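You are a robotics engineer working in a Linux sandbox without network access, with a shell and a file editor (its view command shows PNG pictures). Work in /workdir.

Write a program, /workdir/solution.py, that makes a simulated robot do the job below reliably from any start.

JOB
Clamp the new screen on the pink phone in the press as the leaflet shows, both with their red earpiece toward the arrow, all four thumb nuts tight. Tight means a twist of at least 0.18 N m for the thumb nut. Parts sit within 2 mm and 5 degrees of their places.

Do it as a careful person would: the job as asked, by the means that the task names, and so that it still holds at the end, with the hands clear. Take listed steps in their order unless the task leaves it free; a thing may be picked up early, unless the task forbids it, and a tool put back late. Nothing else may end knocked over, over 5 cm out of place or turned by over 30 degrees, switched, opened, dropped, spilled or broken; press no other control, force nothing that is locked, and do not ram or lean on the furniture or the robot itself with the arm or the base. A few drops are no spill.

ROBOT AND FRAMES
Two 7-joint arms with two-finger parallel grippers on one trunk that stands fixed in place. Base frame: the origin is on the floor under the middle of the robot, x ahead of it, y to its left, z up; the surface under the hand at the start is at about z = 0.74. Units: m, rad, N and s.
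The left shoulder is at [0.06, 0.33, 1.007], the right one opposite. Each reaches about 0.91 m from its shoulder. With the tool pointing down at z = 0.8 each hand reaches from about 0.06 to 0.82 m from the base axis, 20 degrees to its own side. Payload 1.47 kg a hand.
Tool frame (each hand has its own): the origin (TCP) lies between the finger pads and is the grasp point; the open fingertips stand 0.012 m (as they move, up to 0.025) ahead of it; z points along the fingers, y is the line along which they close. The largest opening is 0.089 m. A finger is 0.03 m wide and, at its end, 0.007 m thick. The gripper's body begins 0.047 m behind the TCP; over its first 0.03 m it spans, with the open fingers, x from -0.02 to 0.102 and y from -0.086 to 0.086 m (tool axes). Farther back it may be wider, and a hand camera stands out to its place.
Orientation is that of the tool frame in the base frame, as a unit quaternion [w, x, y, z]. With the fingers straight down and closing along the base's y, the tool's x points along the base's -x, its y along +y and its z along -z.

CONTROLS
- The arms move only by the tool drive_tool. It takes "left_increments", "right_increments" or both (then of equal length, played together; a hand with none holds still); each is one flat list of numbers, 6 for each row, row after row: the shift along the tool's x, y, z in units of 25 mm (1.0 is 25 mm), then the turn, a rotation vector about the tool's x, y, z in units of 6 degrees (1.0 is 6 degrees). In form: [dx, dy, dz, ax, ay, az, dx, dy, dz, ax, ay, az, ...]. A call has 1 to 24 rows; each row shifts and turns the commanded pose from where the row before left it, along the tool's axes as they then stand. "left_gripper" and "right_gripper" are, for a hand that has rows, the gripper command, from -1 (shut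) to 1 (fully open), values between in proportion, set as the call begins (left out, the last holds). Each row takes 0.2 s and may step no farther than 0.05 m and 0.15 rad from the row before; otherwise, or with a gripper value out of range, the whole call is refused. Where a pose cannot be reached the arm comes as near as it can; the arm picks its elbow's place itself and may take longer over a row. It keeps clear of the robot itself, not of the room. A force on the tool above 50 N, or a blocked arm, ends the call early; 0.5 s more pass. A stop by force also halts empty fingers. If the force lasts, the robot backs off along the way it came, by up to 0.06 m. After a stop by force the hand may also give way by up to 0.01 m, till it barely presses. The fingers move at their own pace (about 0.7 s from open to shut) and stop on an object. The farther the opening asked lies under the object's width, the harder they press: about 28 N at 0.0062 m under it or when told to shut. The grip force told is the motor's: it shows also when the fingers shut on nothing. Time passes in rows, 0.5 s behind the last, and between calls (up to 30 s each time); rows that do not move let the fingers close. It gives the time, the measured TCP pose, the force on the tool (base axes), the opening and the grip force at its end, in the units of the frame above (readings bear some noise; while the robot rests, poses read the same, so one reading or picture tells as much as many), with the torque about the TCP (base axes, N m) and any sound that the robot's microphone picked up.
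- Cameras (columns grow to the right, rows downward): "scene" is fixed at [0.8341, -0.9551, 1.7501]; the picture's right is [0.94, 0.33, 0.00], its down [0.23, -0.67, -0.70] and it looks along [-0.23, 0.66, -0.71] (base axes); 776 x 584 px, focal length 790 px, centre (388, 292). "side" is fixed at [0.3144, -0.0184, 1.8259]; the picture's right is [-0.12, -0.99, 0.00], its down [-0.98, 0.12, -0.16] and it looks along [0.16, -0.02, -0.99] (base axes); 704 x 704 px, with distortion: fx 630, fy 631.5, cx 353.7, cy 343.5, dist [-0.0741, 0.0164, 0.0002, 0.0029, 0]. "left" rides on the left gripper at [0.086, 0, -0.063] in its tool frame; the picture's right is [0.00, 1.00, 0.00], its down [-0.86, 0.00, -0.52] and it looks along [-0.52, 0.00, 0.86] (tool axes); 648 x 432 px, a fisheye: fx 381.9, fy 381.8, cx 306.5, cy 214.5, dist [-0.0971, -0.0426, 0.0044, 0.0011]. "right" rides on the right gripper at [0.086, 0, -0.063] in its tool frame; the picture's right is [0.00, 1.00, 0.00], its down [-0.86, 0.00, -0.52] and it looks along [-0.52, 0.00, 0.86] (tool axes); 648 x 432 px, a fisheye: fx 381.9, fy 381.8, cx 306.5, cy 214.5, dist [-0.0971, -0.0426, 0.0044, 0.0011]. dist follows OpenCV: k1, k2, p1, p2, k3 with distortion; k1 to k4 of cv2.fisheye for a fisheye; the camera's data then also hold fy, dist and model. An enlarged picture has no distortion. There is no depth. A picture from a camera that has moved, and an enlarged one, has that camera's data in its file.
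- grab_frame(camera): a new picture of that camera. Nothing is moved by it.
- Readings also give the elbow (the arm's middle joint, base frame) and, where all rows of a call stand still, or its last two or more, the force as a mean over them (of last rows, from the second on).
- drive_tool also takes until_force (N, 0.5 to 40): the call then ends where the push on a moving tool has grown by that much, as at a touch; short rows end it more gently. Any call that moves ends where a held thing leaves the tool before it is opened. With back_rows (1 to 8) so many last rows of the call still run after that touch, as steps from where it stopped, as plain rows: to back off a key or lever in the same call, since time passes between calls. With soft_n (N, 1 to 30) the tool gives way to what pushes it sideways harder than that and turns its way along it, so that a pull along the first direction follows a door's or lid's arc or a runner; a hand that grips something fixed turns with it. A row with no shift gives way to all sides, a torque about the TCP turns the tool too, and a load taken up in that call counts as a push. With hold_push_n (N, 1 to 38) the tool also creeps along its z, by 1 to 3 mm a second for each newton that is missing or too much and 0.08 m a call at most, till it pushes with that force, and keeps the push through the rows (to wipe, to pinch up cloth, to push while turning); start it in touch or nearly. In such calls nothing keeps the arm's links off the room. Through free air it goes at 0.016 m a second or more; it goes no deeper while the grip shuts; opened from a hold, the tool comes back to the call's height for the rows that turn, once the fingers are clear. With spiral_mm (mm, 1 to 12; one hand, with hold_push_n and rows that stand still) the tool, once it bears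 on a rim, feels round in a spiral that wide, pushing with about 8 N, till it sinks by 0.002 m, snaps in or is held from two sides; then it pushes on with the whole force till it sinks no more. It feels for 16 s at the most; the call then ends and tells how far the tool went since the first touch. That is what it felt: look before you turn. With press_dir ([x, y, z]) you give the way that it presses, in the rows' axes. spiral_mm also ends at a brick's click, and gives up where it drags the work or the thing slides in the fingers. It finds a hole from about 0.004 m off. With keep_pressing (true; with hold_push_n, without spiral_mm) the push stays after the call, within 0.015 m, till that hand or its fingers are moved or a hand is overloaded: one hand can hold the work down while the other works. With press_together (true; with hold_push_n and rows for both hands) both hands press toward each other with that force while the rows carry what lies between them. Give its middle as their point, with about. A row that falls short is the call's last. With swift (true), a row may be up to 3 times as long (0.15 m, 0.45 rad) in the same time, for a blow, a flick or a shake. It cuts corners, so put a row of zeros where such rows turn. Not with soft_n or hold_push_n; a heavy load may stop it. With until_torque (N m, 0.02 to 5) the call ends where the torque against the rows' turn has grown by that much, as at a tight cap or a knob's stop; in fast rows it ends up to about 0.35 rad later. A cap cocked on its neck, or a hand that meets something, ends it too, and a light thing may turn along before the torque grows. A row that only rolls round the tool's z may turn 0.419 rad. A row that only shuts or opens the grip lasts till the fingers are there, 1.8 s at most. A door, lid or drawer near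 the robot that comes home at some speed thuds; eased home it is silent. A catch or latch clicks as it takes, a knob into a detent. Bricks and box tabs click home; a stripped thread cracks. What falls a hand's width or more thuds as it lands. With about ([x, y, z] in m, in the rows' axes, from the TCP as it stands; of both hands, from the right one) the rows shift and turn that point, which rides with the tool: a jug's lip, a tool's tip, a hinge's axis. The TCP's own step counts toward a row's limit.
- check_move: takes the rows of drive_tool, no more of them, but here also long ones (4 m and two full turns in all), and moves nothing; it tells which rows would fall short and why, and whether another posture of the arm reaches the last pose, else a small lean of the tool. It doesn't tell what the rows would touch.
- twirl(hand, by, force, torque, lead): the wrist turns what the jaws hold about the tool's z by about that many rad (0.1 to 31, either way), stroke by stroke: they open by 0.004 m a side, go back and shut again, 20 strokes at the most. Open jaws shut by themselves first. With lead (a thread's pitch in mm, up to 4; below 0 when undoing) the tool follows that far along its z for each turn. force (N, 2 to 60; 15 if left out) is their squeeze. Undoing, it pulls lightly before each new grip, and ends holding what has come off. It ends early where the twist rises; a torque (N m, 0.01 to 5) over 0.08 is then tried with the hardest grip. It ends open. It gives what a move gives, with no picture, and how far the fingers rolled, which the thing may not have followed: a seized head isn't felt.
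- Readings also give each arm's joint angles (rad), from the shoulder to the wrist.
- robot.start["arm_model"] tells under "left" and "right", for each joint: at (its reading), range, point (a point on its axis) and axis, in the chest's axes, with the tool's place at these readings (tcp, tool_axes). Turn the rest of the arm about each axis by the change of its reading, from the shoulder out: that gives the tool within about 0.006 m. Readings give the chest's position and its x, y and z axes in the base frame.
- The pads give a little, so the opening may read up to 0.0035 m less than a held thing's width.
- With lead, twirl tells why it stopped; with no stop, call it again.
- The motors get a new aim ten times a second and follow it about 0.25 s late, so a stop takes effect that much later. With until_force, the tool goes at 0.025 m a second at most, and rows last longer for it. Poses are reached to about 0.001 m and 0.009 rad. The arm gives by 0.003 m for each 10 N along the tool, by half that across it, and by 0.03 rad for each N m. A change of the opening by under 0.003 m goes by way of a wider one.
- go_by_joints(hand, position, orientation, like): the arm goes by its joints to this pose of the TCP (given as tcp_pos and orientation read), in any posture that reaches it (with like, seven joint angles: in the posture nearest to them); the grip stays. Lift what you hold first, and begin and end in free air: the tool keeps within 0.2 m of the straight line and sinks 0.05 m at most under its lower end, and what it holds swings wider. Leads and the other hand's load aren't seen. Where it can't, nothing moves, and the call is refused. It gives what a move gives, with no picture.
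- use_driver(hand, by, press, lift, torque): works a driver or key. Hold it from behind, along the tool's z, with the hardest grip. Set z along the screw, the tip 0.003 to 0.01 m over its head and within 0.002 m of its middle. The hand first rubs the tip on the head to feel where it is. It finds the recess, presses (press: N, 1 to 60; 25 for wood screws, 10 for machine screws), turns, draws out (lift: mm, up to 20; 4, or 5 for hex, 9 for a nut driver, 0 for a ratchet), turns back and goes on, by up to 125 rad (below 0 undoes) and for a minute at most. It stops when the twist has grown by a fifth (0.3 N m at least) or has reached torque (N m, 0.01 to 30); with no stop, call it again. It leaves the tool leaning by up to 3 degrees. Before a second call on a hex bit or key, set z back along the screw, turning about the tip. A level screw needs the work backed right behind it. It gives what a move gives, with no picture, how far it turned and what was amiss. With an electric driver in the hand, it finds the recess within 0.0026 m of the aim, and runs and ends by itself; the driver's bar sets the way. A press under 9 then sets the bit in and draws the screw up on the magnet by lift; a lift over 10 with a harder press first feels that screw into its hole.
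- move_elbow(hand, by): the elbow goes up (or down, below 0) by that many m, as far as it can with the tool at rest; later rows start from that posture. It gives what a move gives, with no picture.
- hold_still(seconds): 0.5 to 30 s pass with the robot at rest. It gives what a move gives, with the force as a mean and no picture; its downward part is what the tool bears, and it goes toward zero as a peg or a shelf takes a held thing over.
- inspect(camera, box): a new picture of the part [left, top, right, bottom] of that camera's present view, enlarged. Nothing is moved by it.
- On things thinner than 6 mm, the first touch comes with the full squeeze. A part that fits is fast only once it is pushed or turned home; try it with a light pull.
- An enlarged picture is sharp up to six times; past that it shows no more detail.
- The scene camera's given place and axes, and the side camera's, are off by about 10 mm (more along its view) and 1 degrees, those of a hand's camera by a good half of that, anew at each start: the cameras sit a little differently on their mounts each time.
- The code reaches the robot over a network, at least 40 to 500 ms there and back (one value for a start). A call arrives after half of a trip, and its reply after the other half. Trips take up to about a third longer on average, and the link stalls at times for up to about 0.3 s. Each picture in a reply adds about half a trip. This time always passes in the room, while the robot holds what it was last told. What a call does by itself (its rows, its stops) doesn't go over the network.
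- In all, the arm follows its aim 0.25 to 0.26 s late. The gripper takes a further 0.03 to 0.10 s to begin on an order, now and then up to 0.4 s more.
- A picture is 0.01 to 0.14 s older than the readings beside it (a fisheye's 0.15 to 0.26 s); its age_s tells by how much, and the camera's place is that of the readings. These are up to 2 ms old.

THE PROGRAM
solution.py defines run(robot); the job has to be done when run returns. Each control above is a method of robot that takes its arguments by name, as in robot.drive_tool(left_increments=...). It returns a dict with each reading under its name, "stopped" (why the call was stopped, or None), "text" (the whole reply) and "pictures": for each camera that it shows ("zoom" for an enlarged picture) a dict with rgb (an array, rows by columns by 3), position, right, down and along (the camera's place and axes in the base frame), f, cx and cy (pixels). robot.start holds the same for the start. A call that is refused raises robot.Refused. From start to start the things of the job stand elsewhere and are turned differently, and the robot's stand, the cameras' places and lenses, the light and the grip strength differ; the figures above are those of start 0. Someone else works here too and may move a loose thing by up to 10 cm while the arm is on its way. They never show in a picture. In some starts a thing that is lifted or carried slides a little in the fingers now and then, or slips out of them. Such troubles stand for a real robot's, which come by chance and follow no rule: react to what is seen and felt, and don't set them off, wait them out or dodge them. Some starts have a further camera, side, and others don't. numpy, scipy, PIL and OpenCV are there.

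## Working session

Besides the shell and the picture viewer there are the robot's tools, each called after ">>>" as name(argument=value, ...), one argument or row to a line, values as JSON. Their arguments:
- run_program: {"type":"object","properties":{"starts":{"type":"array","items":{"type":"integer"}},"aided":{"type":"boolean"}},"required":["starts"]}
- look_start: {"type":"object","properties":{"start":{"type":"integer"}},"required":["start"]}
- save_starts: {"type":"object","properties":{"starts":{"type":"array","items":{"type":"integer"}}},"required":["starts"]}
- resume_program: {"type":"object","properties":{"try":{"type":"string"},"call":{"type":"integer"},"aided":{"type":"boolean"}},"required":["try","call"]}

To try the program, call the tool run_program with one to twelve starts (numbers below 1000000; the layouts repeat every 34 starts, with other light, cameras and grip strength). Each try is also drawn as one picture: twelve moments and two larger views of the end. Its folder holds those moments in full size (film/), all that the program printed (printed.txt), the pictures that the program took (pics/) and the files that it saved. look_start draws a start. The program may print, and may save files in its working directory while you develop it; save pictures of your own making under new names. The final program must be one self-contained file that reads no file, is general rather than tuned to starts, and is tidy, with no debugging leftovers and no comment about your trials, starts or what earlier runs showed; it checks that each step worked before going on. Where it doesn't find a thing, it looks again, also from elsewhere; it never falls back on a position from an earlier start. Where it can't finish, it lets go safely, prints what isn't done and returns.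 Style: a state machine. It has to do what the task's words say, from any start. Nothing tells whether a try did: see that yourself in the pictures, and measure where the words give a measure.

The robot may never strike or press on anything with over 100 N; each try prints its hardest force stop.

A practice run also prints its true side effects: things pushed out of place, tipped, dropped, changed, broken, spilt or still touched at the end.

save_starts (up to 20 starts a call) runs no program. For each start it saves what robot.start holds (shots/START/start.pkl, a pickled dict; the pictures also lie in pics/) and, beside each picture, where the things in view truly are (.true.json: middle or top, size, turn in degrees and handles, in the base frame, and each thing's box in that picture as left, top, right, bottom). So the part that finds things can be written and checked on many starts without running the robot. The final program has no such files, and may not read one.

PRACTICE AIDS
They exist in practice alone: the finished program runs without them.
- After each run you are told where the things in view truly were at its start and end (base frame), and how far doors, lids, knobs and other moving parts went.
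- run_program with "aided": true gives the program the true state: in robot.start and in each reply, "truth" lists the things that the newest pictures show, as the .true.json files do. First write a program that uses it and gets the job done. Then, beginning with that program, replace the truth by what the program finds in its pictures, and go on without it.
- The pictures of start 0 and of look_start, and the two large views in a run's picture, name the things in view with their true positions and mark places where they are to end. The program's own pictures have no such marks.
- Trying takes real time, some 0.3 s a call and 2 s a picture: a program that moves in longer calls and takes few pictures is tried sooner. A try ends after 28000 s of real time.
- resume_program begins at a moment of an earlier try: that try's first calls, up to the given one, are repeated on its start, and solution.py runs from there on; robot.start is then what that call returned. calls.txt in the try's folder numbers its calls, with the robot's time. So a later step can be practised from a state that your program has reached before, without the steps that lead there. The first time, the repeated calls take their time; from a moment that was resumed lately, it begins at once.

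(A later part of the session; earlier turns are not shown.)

```bash
cd /workdir && ls && wc -l src/*.py dev/hooks.py && cat build.sh && cat dev/hooks.py
```

```text
build.sh
dev
lay.py
mont.py
pics
runs
shots
showlog.py
solution.py
src
src_v1
start0
v
  468 src/a_sight.py
  102 src/b_bench.py
  193 src/c_arm.py
  185 src/d_plan.py
  506 src/e_job.py
   77 dev/hooks.py
 1531 total
#!/bin/sh
# build.sh [extra dev files...]: sol.py is the clean program; solution.py also gets the extras
cd /workdir && cat src/[a-z]_*.py > dev/sol.py
if [ "$1" != "none" ]; then cat dev/sol.py "$@" > solution.py; fi


# ================================================================ development hooks
import pickle as _pk, time as _time, os as _os
np.set_printoptions(suppress=True, precision=2, linewidth=220)
import builtins as _bi
_LOG = []
def print(*a, **k):
    t = ' '.join(str(x) for x in a)
    with open('trace.txt', 'a') as f: f.write(t + '\n')
    if not t.startswith((' ', '[')) and 'in place' not in t: _bi.print(t[:150])
_T0 = _time.time(); _JOB = [None]; _N = [0]; _STATE = ['']
def _yaw(T): return np.degrees(np.arctan2(T[1, 0], T[0, 0]))
def _show(T): return f'{T[:3,3]*1000} y{_yaw(T):.1f} t{np.degrees(tilt_of(T)):.1f}'
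def _wrap_state(name):
    f = getattr(Job, name)
    def g(self):
        _JOB[0] = self; _STATE[0] = name
        print(f'[c{_CALLS[0]} {_time.time()-_T0:.0f}s/{max(a.reading["clock"] for a in self.arms):.0f}s] {name.upper()}', self.kind.name if self.kind else '', self.arm.hand, flush=True)
        r = f(self)
        if name == 'calibrate':
            print('   press', _show(self.bench.press), 'leaflet', _show(self.bench.leaflet), [((a.camera.mount[:3,3]-a.camera.stated[:3,3])*1000, turn_of(a.camera.mount@inv(a.camera.stated))*1000) for a in self.arms])
        if name in ('approach',): print('   grasp', self.arm.hand, _show(self.tool), 'in part', _show(inv(self.pose)@self.tool), f'stretch {self.arm.stretch(self.tool):.3f}')
        if name in ('find',): print('   found', _show(self.pose))
        if name in ('grasp','seat','run_down'): print('   tool', _show(self.arm.tool), 'w', self.arm.opening, 'j', self.arm.read('joint angles'))
        if name == 'check': print('   miss', _show(inv(self.seat_pose)@self.pose))
        return r
    setattr(Job, name, g)
for _s in State:
    if _s is not State.END: _wrap_state(_s.name.lower())
_view_of = Arm.view_of
def _logged_view(self, picture):
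    v = _view_of(self, picture); v.number = _N[0]; _N[0] += 1; j = _JOB[0]
    pic = {k: picture[k] for k in picture if k != 'rgb'}
    with open('views.pkl', 'ab') as f:
        _pk.dump(dict(n=v.number, state=_STATE[0], kind=j.kind.name if j and j.kind else None, hand=self.hand, pic=pic, png=cv2.imencode('.png', picture['rgb'])[1], place=self.read('tcp_pos'), opening=self.opening, camera=dict(self.camera.__dict__), press=j.bench.press if j else None, leaflet=j.bench.leaflet if j else None, pose=j.pose if j else None, hold=self.hold if self.load else None, truth=_TRUTH[0]), f)
    return v
Arm.view_of = _logged_view
_TRUTH = [None]
_measure = Job.measure
def _logged_measure(self, guess, view, *a, **k):
    pose = _measure(self, guess, view, *a, **k); t = ''
    if _TRUTH[0]:
        mid = apply(pose, np.array([0, 0, self.kind.top / 2]))
        c = [x for x in _TRUTH[0] if self.kind.name in x['name']]
        if c:
            x = min(c, key=lambda x: norm(mid - x['centre'])); t = f"err {(mid-x['centre'])*1000} truth y{x['yaw']} t{x['tilt']}"
    print(f'   measure #{view.number}', _show(pose), f'share {fit(self.kind,pose,view,1*MM)[1]:.2f}', t, ('hold ' + _show(inv(view.tool)@pose)) if self.arm.load else '')
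    return pose
Job.measure = _logged_measure
_settle = Arm.settle
def _logged_settle(self, goal, within=0.4*MM, **o):
    n = _CALLS[0]; r = _settle(self, goal, within, **o); m = inv(self.tool) @ goal
    if within < 2*MM or _CALLS[0]-n > 2: print(f'   settle {_CALLS[0]-n} calls', m[:3,3]*1000, turn_of(m)*1000, 'TOUCH' if r else '')
    return r
Arm.settle = _logged_settle
_lower = Job.lower
def _logged_lower(self, *a, **k):
    _lower(self, *a, **k); print(f'   lower gap {self.gap(a[0])*1000:.1f}', _show(self.arm.tool@self.arm.hold), 'F', self.arm.read('wrist_force'))
Job.lower = _logged_lower
_CALLS = [0]
class _Spy:
    def __init__(s, robot): s._r = robot; s.start = robot.start; s.Refused = robot.Refused
    def __getattr__(s, name):
        f = getattr(s._r, name)
        def g(**k):
            _CALLS[0] += 1; r = f(**k)
            if name in ('inspect', 'grab_frame'): _TRUTH[0] = r.get('truth')
            extra = [l for l in r['text'].split('\n') if l and not l.startswith(('left_', 'right_', 'chest', 'clock', 'left joint', 'right joint', 'truth'))] if name in ('drive_tool','twirl','move_elbow','hold_still') else []
            if name in ('twirl','move_elbow','go_by_joints') or 'hold_push_n' in k or (extra and name != 'hold_still') or r.get('stopped'):
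                h = k.get('hand') or ('left' if 'left_increments' in k else 'right')
                print(f'      call {_CALLS[0]} {name}', {a: b for a, b in k.items() if 'increments' not in a and a not in ('press_dir','position','orientation','like','lead','force','hand')}, [('TOUCH' if 'as much as was asked' in e else e[:160]) for e in extra], r.get(h + '_tcp_pos'), 'F', r.get(h + '_wrist_force'), 'T', r.get(h + '_ft_torque'), 'w', r.get(h + '_opening'))
            return r
        return g
def run(robot):
    Job(_Spy(robot)).run()
    print(f'real {_time.time()-_T0:.0f}s calls {_CALLS[0]}', flush=True)
```

```bash
cd /workdir && cat src/a_sight.py
```

```text
"""Clamp a new screen on the pink phone in the press.

The hand cameras are calibrated on the press, then a state machine takes each part in turn:
find it, grasp it, measure how it sits in the fingers, seat it and look whether it is seated.
Poses are 4 x 4 matrices in the base frame; a part's origin is the middle of its underside.
"""
from dataclasses import dataclass, field
from enum import Enum, auto
from itertools import chain, product

import cv2
import numpy as np
from numpy.linalg import inv, norm
from scipy.optimize import least_squares
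from scipy.spatial.transform import Rotation

MM = 1e-3
DEG = np.pi / 180


# ---------------------------------------------------------------- geometry

def frame(place=(0, 0, 0), turn=(0, 0, 0)):
    """The pose with this origin and this rotation vector."""
    pose = np.eye(4)
    pose[:3, :3] = cv2.Rodrigues(np.array(turn, float))[0]
    pose[:3, 3] = place
    return pose


def yawed(angle):
    return frame(turn=(0, 0, angle))


def raised(pose, height):
    return frame((0, 0, height)) @ pose


def apply(pose, points):
    return points @ pose[:3, :3].T + pose[:3, 3]


def turn_of(pose):
    return Rotation.from_matrix(pose[:3, :3]).as_rotvec()


def tilt_of(pose):
    """The angle between a pose's z axis and the vertical, up or down."""
    return np.arccos(min(1.0, abs(pose[2, 2])))


def distance(a, b):
    return norm(a[:3, 3] - b[:3, 3])


def close(a, b, length):
    """Whether two poses differ by less than a length, a degree counting as 1.5 mm."""
    return distance(a, b) < length and norm(turn_of(inv(a) @ b)) < length / (1.5 * MM) * DEG


def at_height(flat, z):
    return np.concatenate([flat, np.full(flat.shape[:-1] + (1,), z)], -1)


def rounded(half_x, half_y, radius, x=0.0):
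    """A rectangle with round corners, counterclockwise; given in mm, returned in m."""
    points = []
    for k, (sx, sy) in enumerate([(1, 1), (-1, 1), (-1, -1), (1, -1)]):
        for a in (k + np.linspace(0, 1, 7)) * np.pi / 2:
            points.append((x + sx * (half_x - radius) + radius * np.cos(a),
                           sy * (half_y - radius) + radius * np.sin(a)))
    return np.array(points) * MM


def strip(x0, x1, half_y):
    return rounded((x1 - x0) / 2, half_y, 0, (x0 + x1) / 2)


def disc(radius):
    return rounded(radius, radius, radius)


def along_outline(polygon, spacing):
    """Evenly spaced points on a polygon, and its outward normals there."""
    steps = np.roll(polygon, -1, 0) - polygon
    lengths = norm(steps, axis=1)
    ends = np.cumsum(lengths)
    count = max(16, int(ends[-1] / spacing))
    places = (np.arange(count) + 0.5) * ends[-1] / count
    side = np.searchsorted(ends, places)
    heading = steps[side] / lengths[side, None]
    points = polygon[side] + heading * (places - ends[side] + lengths[side])[:, None]
    return points, heading[:, ::-1] * (1, -1)


# ---------------------------------------------------------------- the things of the job

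MAT, LIGHT, GREEN, BLUE, GOLD, ROSE, PINK, RED, DARK, UNSEEN, ANY, SCARLET = range(12)
# log(red / green) and log(blue / green) of each colour, once balanced on the bench mat
TINTS = [(MAT, -0.24, -0.12), (LIGHT, 0.0, 0.0), (GREEN, -0.56, -0.31), (BLUE, -0.5, 0.6),
         (GOLD, 0.2, -0.9), (GOLD, 0.05, -0.5), (ROSE, 0.27, 0.08), (PINK, 0.65, 0.25),
         (RED, 1.0, -0.07), (RED, 0.55, -0.05)]
MAT_RGB = np.array([0.77, 1.0, 0.885], np.float32)
# Thin red and pink marks blur into paler ones; a large red mark does not.
ALIKE = {PINK: (ROSE, PINK, RED), RED: (ROSE, PINK, RED), SCARLET: (RED,)}
AWAY, ALWAYS, FACING = -1, 0, 1


@dataclass(eq=False)
class Kind:
    """A prism with coloured marks on it, and how the fingers take it."""
    name: str
    outline: np.ndarray
    height: float
    colour: int
    sides: tuple                                # where its sides begin and end in a picture
    marks: list = field(default_factory=list)   # polygon, height, colour
    holes: list = field(default_factory=list)
    symmetry: int = 1                           # like turns about its axis; 0 if round
    width: float = 58 * MM                      # between the fingers
    levels: tuple = ()                          # fingertips over its underside: best, highest
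    bevelled: bool = False                      # the near edge of its top does not show

    def __post_init__(self):
        low, high = self.sides
        rims = [(self.outline, high, self.colour, AWAY)]
        if self.bevelled:
            rims += [(self.outline, low, ANY, FACING)]
        elif low is not None:
            rims += [(self.outline, low, self.colour, FACING), (self.outline, high, ANY, FACING)]
        rims += [(polygon, z, colour, ALWAYS) for polygon, z, colour in self.marks
                 if z <= self.height]
        rims += [(polygon, self.height, DARK, ALWAYS) for polygon in self.holes]
        self.radius = norm(self.outline, axis=1).max()
        self.rim_points = []
        for polygon, z, colour, when in rims:
            points, normals = along_outline(polygon, self.radius / 16)
            self.rim_points.append((at_height(points, z), at_height(normals, 0), colour, when))
        solids = [(self.outline, 0.0), (self.outline, self.height)]
        solids += [(polygon, z) for polygon, z, _ in self.marks if z > self.height]
        self.hull = np.vstack([at_height(along_outline(p, 6 * MM)[0], z) for p, z in solids])
        self.top = self.hull[:, 2].max()


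# The press's studs in crosswise order, its guide pins, and their tops over its underside.
STUDS = np.array([(52, 44), (-52, -44), (52, -44), (-52, 44)]) * MM
PINS = np.array([(sx * x, sy * y) for x, y in [(62.35, 14), (36, 32.35)]
                 for sx, sy in product((1, -1), repeat=2)]) * MM
STUD_TOP, PIN_TOP = 50 * MM, 32 * MM
PITCH = 1 * MM

LAYER = rounded(58.85, 28.85, 8.3)
GREEN_PAD = Kind('green silicone pad', LAYER, 5 * MM, GREEN, (0.7 * MM, 4.7 * MM), symmetry=2,
                 levels=(0.7 * MM, 3 * MM))
PHONE = Kind('pink phone', LAYER, 8 * MM, PINK, (0.5 * MM, 7.3 * MM), levels=(1.5 * MM, 5 * MM),
             marks=[(strip(-53.3, -46.4, 19.85), 6.8 * MM, BLUE),
                    (strip(-43, 19, 22), 7.2 * MM, DARK),
                    (strip(22.9, 52.85, 23.95), 6.8 * MM, GREEN)])
SCREEN = Kind('new screen', LAYER, 3 * MM, LIGHT, (0.3 * MM, 3 * MM), levels=(0.0, 1.5 * MM),
              marks=[(strip(-44.35, 44.35, 25.4), 3 * MM, DARK),
                     (strip(50.25, 52.6, 6.9), 3 * MM, RED)])
FOAM_PAD = Kind('yellow foam pad', rounded(58.7, 28.75, 8.3), 8 * MM, GOLD, (0.4 * MM, 7.8 * MM),
                symmetry=2, levels=(1.5 * MM, 5 * MM))
PLATE = Kind('pressure plate', strip(-66, 66, 56), 8 * MM, DARK, (0.0, 8 * MM), symmetry=2,
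             marks=[(disc(13), 34 * MM, BLUE)], holes=[disc(3.6) + place for place in STUDS],
             width=26 * MM, levels=(20 * MM, 26 * MM))
NUT = Kind('thumb nut', disc(12.87), 15 * MM, GOLD, (4.5 * MM, 14.6 * MM), symmetry=0,
           holes=[disc(3.4)], width=25 * MM, levels=(3.5 * MM, 9.5 * MM), bevelled=True)
PRESS = Kind('press', rounded(99.5, 61.6, 6), 12 * MM, LIGHT, (None, 12 * MM),
             marks=[(np.array([(76, -12), (94, 0), (76, 12)]) * MM, 12 * MM, SCARLET)])
STACK = [GREEN_PAD, PHONE, SCREEN, FOAM_PAD, PLATE]
EARPIECE = np.array(list(product((50.8, 51.4), range(-5, 6)))) * MM     # on phone and screen

LEAFLET_HALF_WIDTH, LEAFLET_DEPTH, LEAFLET_HEIGHT = 0.21, 0.193, 0.265
BOARD_HEIGHT = 6 * MM
BENCH_Z = 0.74

CELL = 2 * MM
GRID_ORIGIN = np.array([0.2, -0.6])
GRID = np.stack(np.meshgrid(np.arange(420), np.arange(600)), -1) * CELL + GRID_ORIGIN


# ---------------------------------------------------------------- pictures

def picture_pose(picture):
    u, _, vt = np.linalg.svd(np.array([picture[k] for k in ('right', 'down', 'along')]).T)
    pose = frame(picture['position'])
    pose[:3, :3] = u @ vt
    return pose


class Camera:
    """A hand's camera: its stated mount, its calibrated mount and its white balance."""

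    def __init__(self, picture, tool):
        self.stated = inv(tool) @ picture_pose(picture)
        self.mount = self.stated
        self.lens = {key: picture.get(key) for key in ('f', 'fy', 'cx', 'cy', 'model', 'dist')}
        self.size = np.array(picture['rgb'].shape[1::-1])
        pixels = picture['rgb'][::4, ::4].reshape(-1, 3).astype(np.float32)
        mat = pixels[(pixels[:, 1] > 1.1 * pixels[:, 0]) & (pixels[:, 1] > 1.03 * pixels[:, 2])]
        self.gains = MAT_RGB / np.median(mat if len(mat) else pixels, 0)


def to_pixels(lens, rays):
    """Project points given in a camera's own axes."""
    across = np.maximum(norm(rays[..., :2], axis=-1), 1e-9)
    if lens.get('model') == 'fisheye':
        angle = np.minimum(np.arctan2(across, rays[..., 2]), 1.2)
        scale = angle * np.polyval([*lens['dist'][::-1], 1], angle ** 2) / across
    else:
        scale = 1 / np.maximum(rays[..., 2], 1e-3)
    focal = (lens['f'], lens.get('fy') or lens['f'])
    return rays[..., :2] * scale[..., None] * focal + (lens['cx'], lens['cy'])


def sample(image, pixels, method=cv2.INTER_LINEAR, outside=0):
    flat = pixels.reshape(len(pixels), -1, 2).astype(np.float32)
    values = cv2.remap(image, flat, None, method, borderValue=outside)
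    return values.reshape(pixels.shape[:-1] + image.shape[2:])


def looks(labels, colour):
    return np.isin(labels, ALIKE.get(colour, colour))


class View:
    """One picture of a hand's camera, with each pixel sorted into a colour."""

    def __init__(self, picture, camera, tool_place, opening):
        self.lens, self.camera, self.opening = picture, camera, opening
        self.tool = picture_pose(picture) @ inv(camera.stated)
        self.tool[:3, 3] = tool_place
        self.rgb = cv2.GaussianBlur(picture['rgb'].astype(np.float32), (0, 0), 0.7) * camera.gains
        self.brightness = self.rgb.max(2)
        logs = np.log(self.rgb + 0.05)
        red, blue = logs[..., 0] - logs[..., 1], logs[..., 2] - logs[..., 1]
        nearest = np.argmin([(red - r) ** 2 + (blue - b) ** 2 for _, r, b in TINTS], 0)
        self.labels = np.array([colour for colour, _, _ in TINTS], np.uint8)[nearest]
        self.labels[self.brightness < np.where(self.labels == LIGHT, 0.6, 0.22)] = DARK

    @property
    def pose(self):
        return self.tool @ self.camera.mount

    def project(self, points):
        return to_pixels(self.lens, apply(inv(self.pose), points))

    def behind_fingers(self, points):
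        """Whether the fingers may stand between the camera and these points."""
        eye = self.camera.mount[:3, 3]
        rays = apply(inv(self.tool), points) - eye
        hidden = np.zeros(points.shape[:-1], bool)
        for x in (0.02, 0.0, -0.02):
            share = (x - eye[0]) / np.minimum(rays[..., 0], -1e-6)
            side = np.abs(eye[1] + share * rays[..., 1]) - self.opening / 2
            z = eye[2] + share * rays[..., 2]
            hidden |= (z < 0.036) & (side > -0.008) & (side < 0.024 + 1.5 * np.maximum(-z, 0))
        return hidden

    def colours(self, points):
        """The colour seen at each point; the fingers and the lens's black rim count as unseen."""
        labels = sample(self.labels, self.project(points), cv2.INTER_NEAREST, UNSEEN)
        rays = apply(inv(self.pose), points)
        off_axis = np.arctan2(norm(rays[..., :2], axis=-1), rays[..., 2])
        doubtful = (labels == DARK) & (self.behind_fingers(points) | (off_axis > 0.8))
        labels[doubtful | (off_axis > 1.0)] = UNSEEN
        return labels

    def likeness(self, colour):
        """An image that falls by about one at an edge where this colour ends."""
        if colour == DARK:
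            return -np.log(self.brightness + 0.05) / 0.6
        return looks(self.labels, colour).astype(np.float32)


# ---------------------------------------------------------------- finding things

def pattern(kind):
    """A kind's patches as seen from above: polygon, polygons cut out, colour, whether it is so."""
    marks = [polygon for polygon, _, _ in kind.marks]
    half = np.abs(kind.outline).max(0)
    patches = [(kind.outline, marks, kind.colour, True)]
    patches += [(polygon, [], colour, True) for polygon, _, colour in kind.marks]
    if kind is not SCREEN:
        inner, outer = (kind.outline * (1 + gap * MM / half) for gap in (4, 14))
        patches.append((outer, [inner], kind.colour, False))
    return patches


def match_pattern(patches, labels, yaws):
    """For each cell of a colour map, how well the pattern fits there at best, and at which yaw."""
    seen = (labels != UNSEEN).astype(np.float32)
    best, best_yaw = np.zeros_like(seen), np.zeros_like(seen)
    for yaw in yaws:
        turn = yawed(yaw)[:2, :2]
        size = np.abs(np.vstack([p[0] for p in patches]) @ turn.T).max(0) // CELL + 2
        score = 0
        for polygon, cuts, colour, wanted in patches:
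            kernel = np.zeros((2 * size[::-1] + 1).astype(int), np.float32)
            for shape, value in [(polygon, 1)] + [(cut, 0) for cut in cuts]:
                corners = np.round((shape @ turn.T / CELL + size) * 16).astype(np.int32)
                cv2.fillPoly(kernel, [corners], value, shift=4)
            hits = (looks(labels, colour) == wanted) * seen
            if kernel.sum() < 150 and kernel.size > 1500:       # a small mark is easily missed
                hits = cv2.dilate(hits, np.ones((5, 5), np.uint8))
            kernel /= kernel.sum()
            share, visible = (cv2.filter2D(m, -1, kernel, borderType=cv2.BORDER_CONSTANT)
                              for m in (hits, seen))
            score = score + np.minimum(share / np.maximum(visible, 0.6), 1) / len(patches)
        best_yaw[score > best] = yaw
        best = np.maximum(best, score)
    return best, best_yaw


def search(kind, view, z, allowed):
    """Rough poses at which a view may show this kind with its underside near z, best first."""
    labels = view.colours(at_height(GRID, z + kind.height))
    labels[~allowed] = UNSEEN
    telling = kind.marks[0][2] if kind in (PRESS, PLATE, SCREEN) else kind.colour
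    rows, columns = np.nonzero(looks(labels, telling))
    if len(rows) < 8:
        return []
    pad = int(2 * kind.radius / CELL) + 8
    part = np.s_[max(0, rows.min() - pad):rows.max() + pad,
                 max(0, columns.min() - pad):columns.max() + pad]
    yaws = np.arange(0, 360 / kind.symmetry, 10) * DEG if kind.symmetry else [0.0]
    score, yaw = match_pattern(pattern(kind), labels[part], yaws)
    found = []
    while score.max() > 0.68 and len(found) < 6:
        cell = np.unravel_index(score.argmax(), score.shape)
        place = GRID[part][cell]
        found.append((float(score[cell]), frame((*place, z), (0, 0, yaw[cell]))))
        score[norm(GRID[part] - place, axis=-1) < max(0.8 * kind.radius, 0.02)] = 0
    return found


def find_edges(kind, pose, view, reach):
    """Seek the kind's edges within reach of where the pose puts them.

    Returns the model points found, their pixels, the picture's normals scaled to m a pixel,
    and how many points should be in sight.
    """
    eye = view.pose[:3, 3]
    found, in_sight = [], 0
    for local, normals, colour, when in kind.rim_points:
        points, outward = apply(pose, local), normals @ pose[:3, :3].T
        pixels = view.project(points)
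        keep = (when * ((eye - points) * outward).sum(1) >= 0)
        keep &= ((pixels > 4) & (pixels < np.array(view.rgb.shape[1::-1]) - 5)).all(1)
        if kind is not PLATE and keep.any():
            keep &= np.any([view.colours(points + side * MM * outward) != UNSEEN
                            for side in (-2, 2)], 0)
        if not keep.any():
            continue
        local, points, outward, pixels = local[keep], points[keep], outward[keep], pixels[keep]
        in_sight += len(local)
        tangent = view.project(points + 0.1 * MM * np.cross(pose[:3, 2], outward)) - pixels
        tangent /= norm(tangent, axis=1, keepdims=True) + 1e-12
        normal = tangent[:, ::-1] * (1, -1)
        shift = view.project(points + 0.1 * MM * outward) - pixels
        normal *= np.sign((normal * shift).sum(1, keepdims=True))
        pixel_size = norm(points - eye, axis=1) / view.lens['f']
        span = max(2.0, reach / np.median(pixel_size))
        offsets = np.arange(-span - 4, span + 4.1, 0.5)
        lines = (pixels[:, None, None] + offsets[:, None, None] * normal[:, None, None]
                 + np.array([-1.0, 0, 1])[:, None] * tangent[:, None, None])
        profile = sample(view.rgb, lines).mean(2)
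        step = norm(profile[:, 9:-5] - profile[:, 5:-9], axis=-1)
        left, middle, right = step[:, :-2], step[:, 1:-1], step[:, 2:]
        merit = middle * (middle >= left) * (middle >= right)
        if colour != ANY:
            like = cv2.blur(sample(view.likeness(colour), lines).mean(2), (5, 1))
            merit *= np.clip(like[:, 3:-13] - like[:, 13:-3], 0, 1)
        merit *= 1 - 0.5 * (offsets[8:-8] / span) ** 2
        rows, peak = np.arange(len(local)), merit.argmax(1)
        a, b, c = left[rows, peak], middle[rows, peak], right[rows, peak]
        offset = offsets[8:-8][peak] + 0.25 * (a - c) / np.minimum(a - 2 * b + c, -1e-6)
        good = merit[rows, peak] > 0.02
        found.append(np.c_[local, pixels + offset[:, None] * normal,
                           normal * pixel_size[:, None]][good])
    table = np.vstack(found) if found else np.zeros((0, 7))
    return table[:, :3], table[:, 3:5], table[:, 5:], in_sight


def misfit(pose, view, edges):
    """How far, in m, each edge point lies from where the pose puts it."""
    local, pixels, normals, _ = edges
    return ((view.project(apply(pose, local)) - pixels) * normals).sum(1)


def fit(kind, guess, view, reach=8 * MM, rise=10 * MM, tip=10 * DEG):
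    """Fit a pose to the edges in a view; rise and tip tell how far off the guess may be.

    Returns the pose and the share of its edges that the view confirms.
    """
    doubt = np.array([0.03, 0.03, rise, tip, tip, 0.3])
    pixel_size = distance(guess, view.pose) / view.lens['f']
    pose, nudges = guess, [frame(d[:3], d[3:]) for d in np.eye(6) * 1e-5]
    for span in np.geomspace(reach, max(0.8 * MM, 2 * pixel_size), 7):
        edges = find_edges(kind, pose, view, span)
        if len(edges[0]) < 12:
            return guess, 0.0
        spread = max(span / 5, 0.5 * pixel_size)
        for _ in range(3):
            error = misfit(pose, view, edges)
            slopes = np.array([misfit(pose @ n, view, edges) - error for n in nudges]).T / 1e-5
            weight = 25 / len(error) / (spread ** 2 + error ** 2)
            drift = inv(guess) @ pose
            change = -np.linalg.solve(
                slopes.T * weight @ slopes + np.diag(doubt ** -2),
                slopes.T * weight @ error + np.r_[drift[:3, 3], turn_of(drift)] / doubt ** 2)
            pose = pose @ frame(change[:3], change[3:])
    near = misfit(pose, view, edges) / max(0.35 * MM, 1.2 * pixel_size)
    return pose, np.exp(-near ** 2 / 2).sum() / max(edges[3], 24)


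def fit_closely(kind, guess, view):
    """The best of many fits, since one fit may settle on the wrong one of two close edges."""
    best = max((fit(kind, guess, view, reach) for reach in (7 * MM, 2.5 * MM)), key=share_of)
    for _ in range(2):
        pose, share = best
        ray = (view.pose[:3, 3] - pose[:3, 3]) / distance(view.pose, pose)
        nudges = [(ray * 3 * MM, (0, 0, 0)), ((0, 0, 0), (4 * DEG, 0, 0)),
                  ((0, 0, 0), (0, 3 * DEG, 0)), ((0, 0, 2 * MM), (0, 0, 0))]
        for (shift, turn), sign in product(nudges, (1, -1)):
            start = frame(sign * np.array(shift)) @ pose @ frame(turn=sign * np.array(turn))
            best = max(best, fit(kind, start, view, 1.8 * MM), key=share_of)
        if best[1] < share + 0.03:
            break
    return best


def share_of(result):
    return result[1]


def shows_earpiece(kind, pose, view):
    return looks(view.colours(apply(pose, at_height(EARPIECE, kind.height))), RED).mean() > 0.4


def calibrate(views, press):
    """Adjust the cameras' mounts and the press's pose to its edges in all these views.

    Returns the press's pose and the median misfit.
    """
    cameras = list({id(view.camera): view.camera for view in views}.values())
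    sightings = []
    for view in views:
        pose, share = fit(PRESS, press, view, 14 * MM, 20 * MM, 3 * DEG)
        if share > 0.6:
            sightings.append((view, find_edges(PRESS, pose, view, 0.8 * MM)))
    if any(sum(view.camera is camera for view, _ in sightings) < 3 for camera in cameras):
        return press, np.inf

    def set_up(x):
        for camera, change in zip(cameras, x[4:].reshape(-1, 6)):
            camera.mount = camera.stated @ frame(change[:3], change[3:])
        return press @ frame(x[:3], (0, 0, x[3]))

    def errors(x):
        pose = set_up(x)
        return np.concatenate([misfit(pose, view, edges) for view, edges in sightings] + [x / 50])

    x = np.zeros(4 + 6 * len(cameras))
    for spread in (5 * MM, 0.5 * MM, 0.12 * MM):
        x = least_squares(errors, x, loss='cauchy', f_scale=spread, x_scale=MM).x
    return set_up(x), np.median(np.abs(errors(x)))
```

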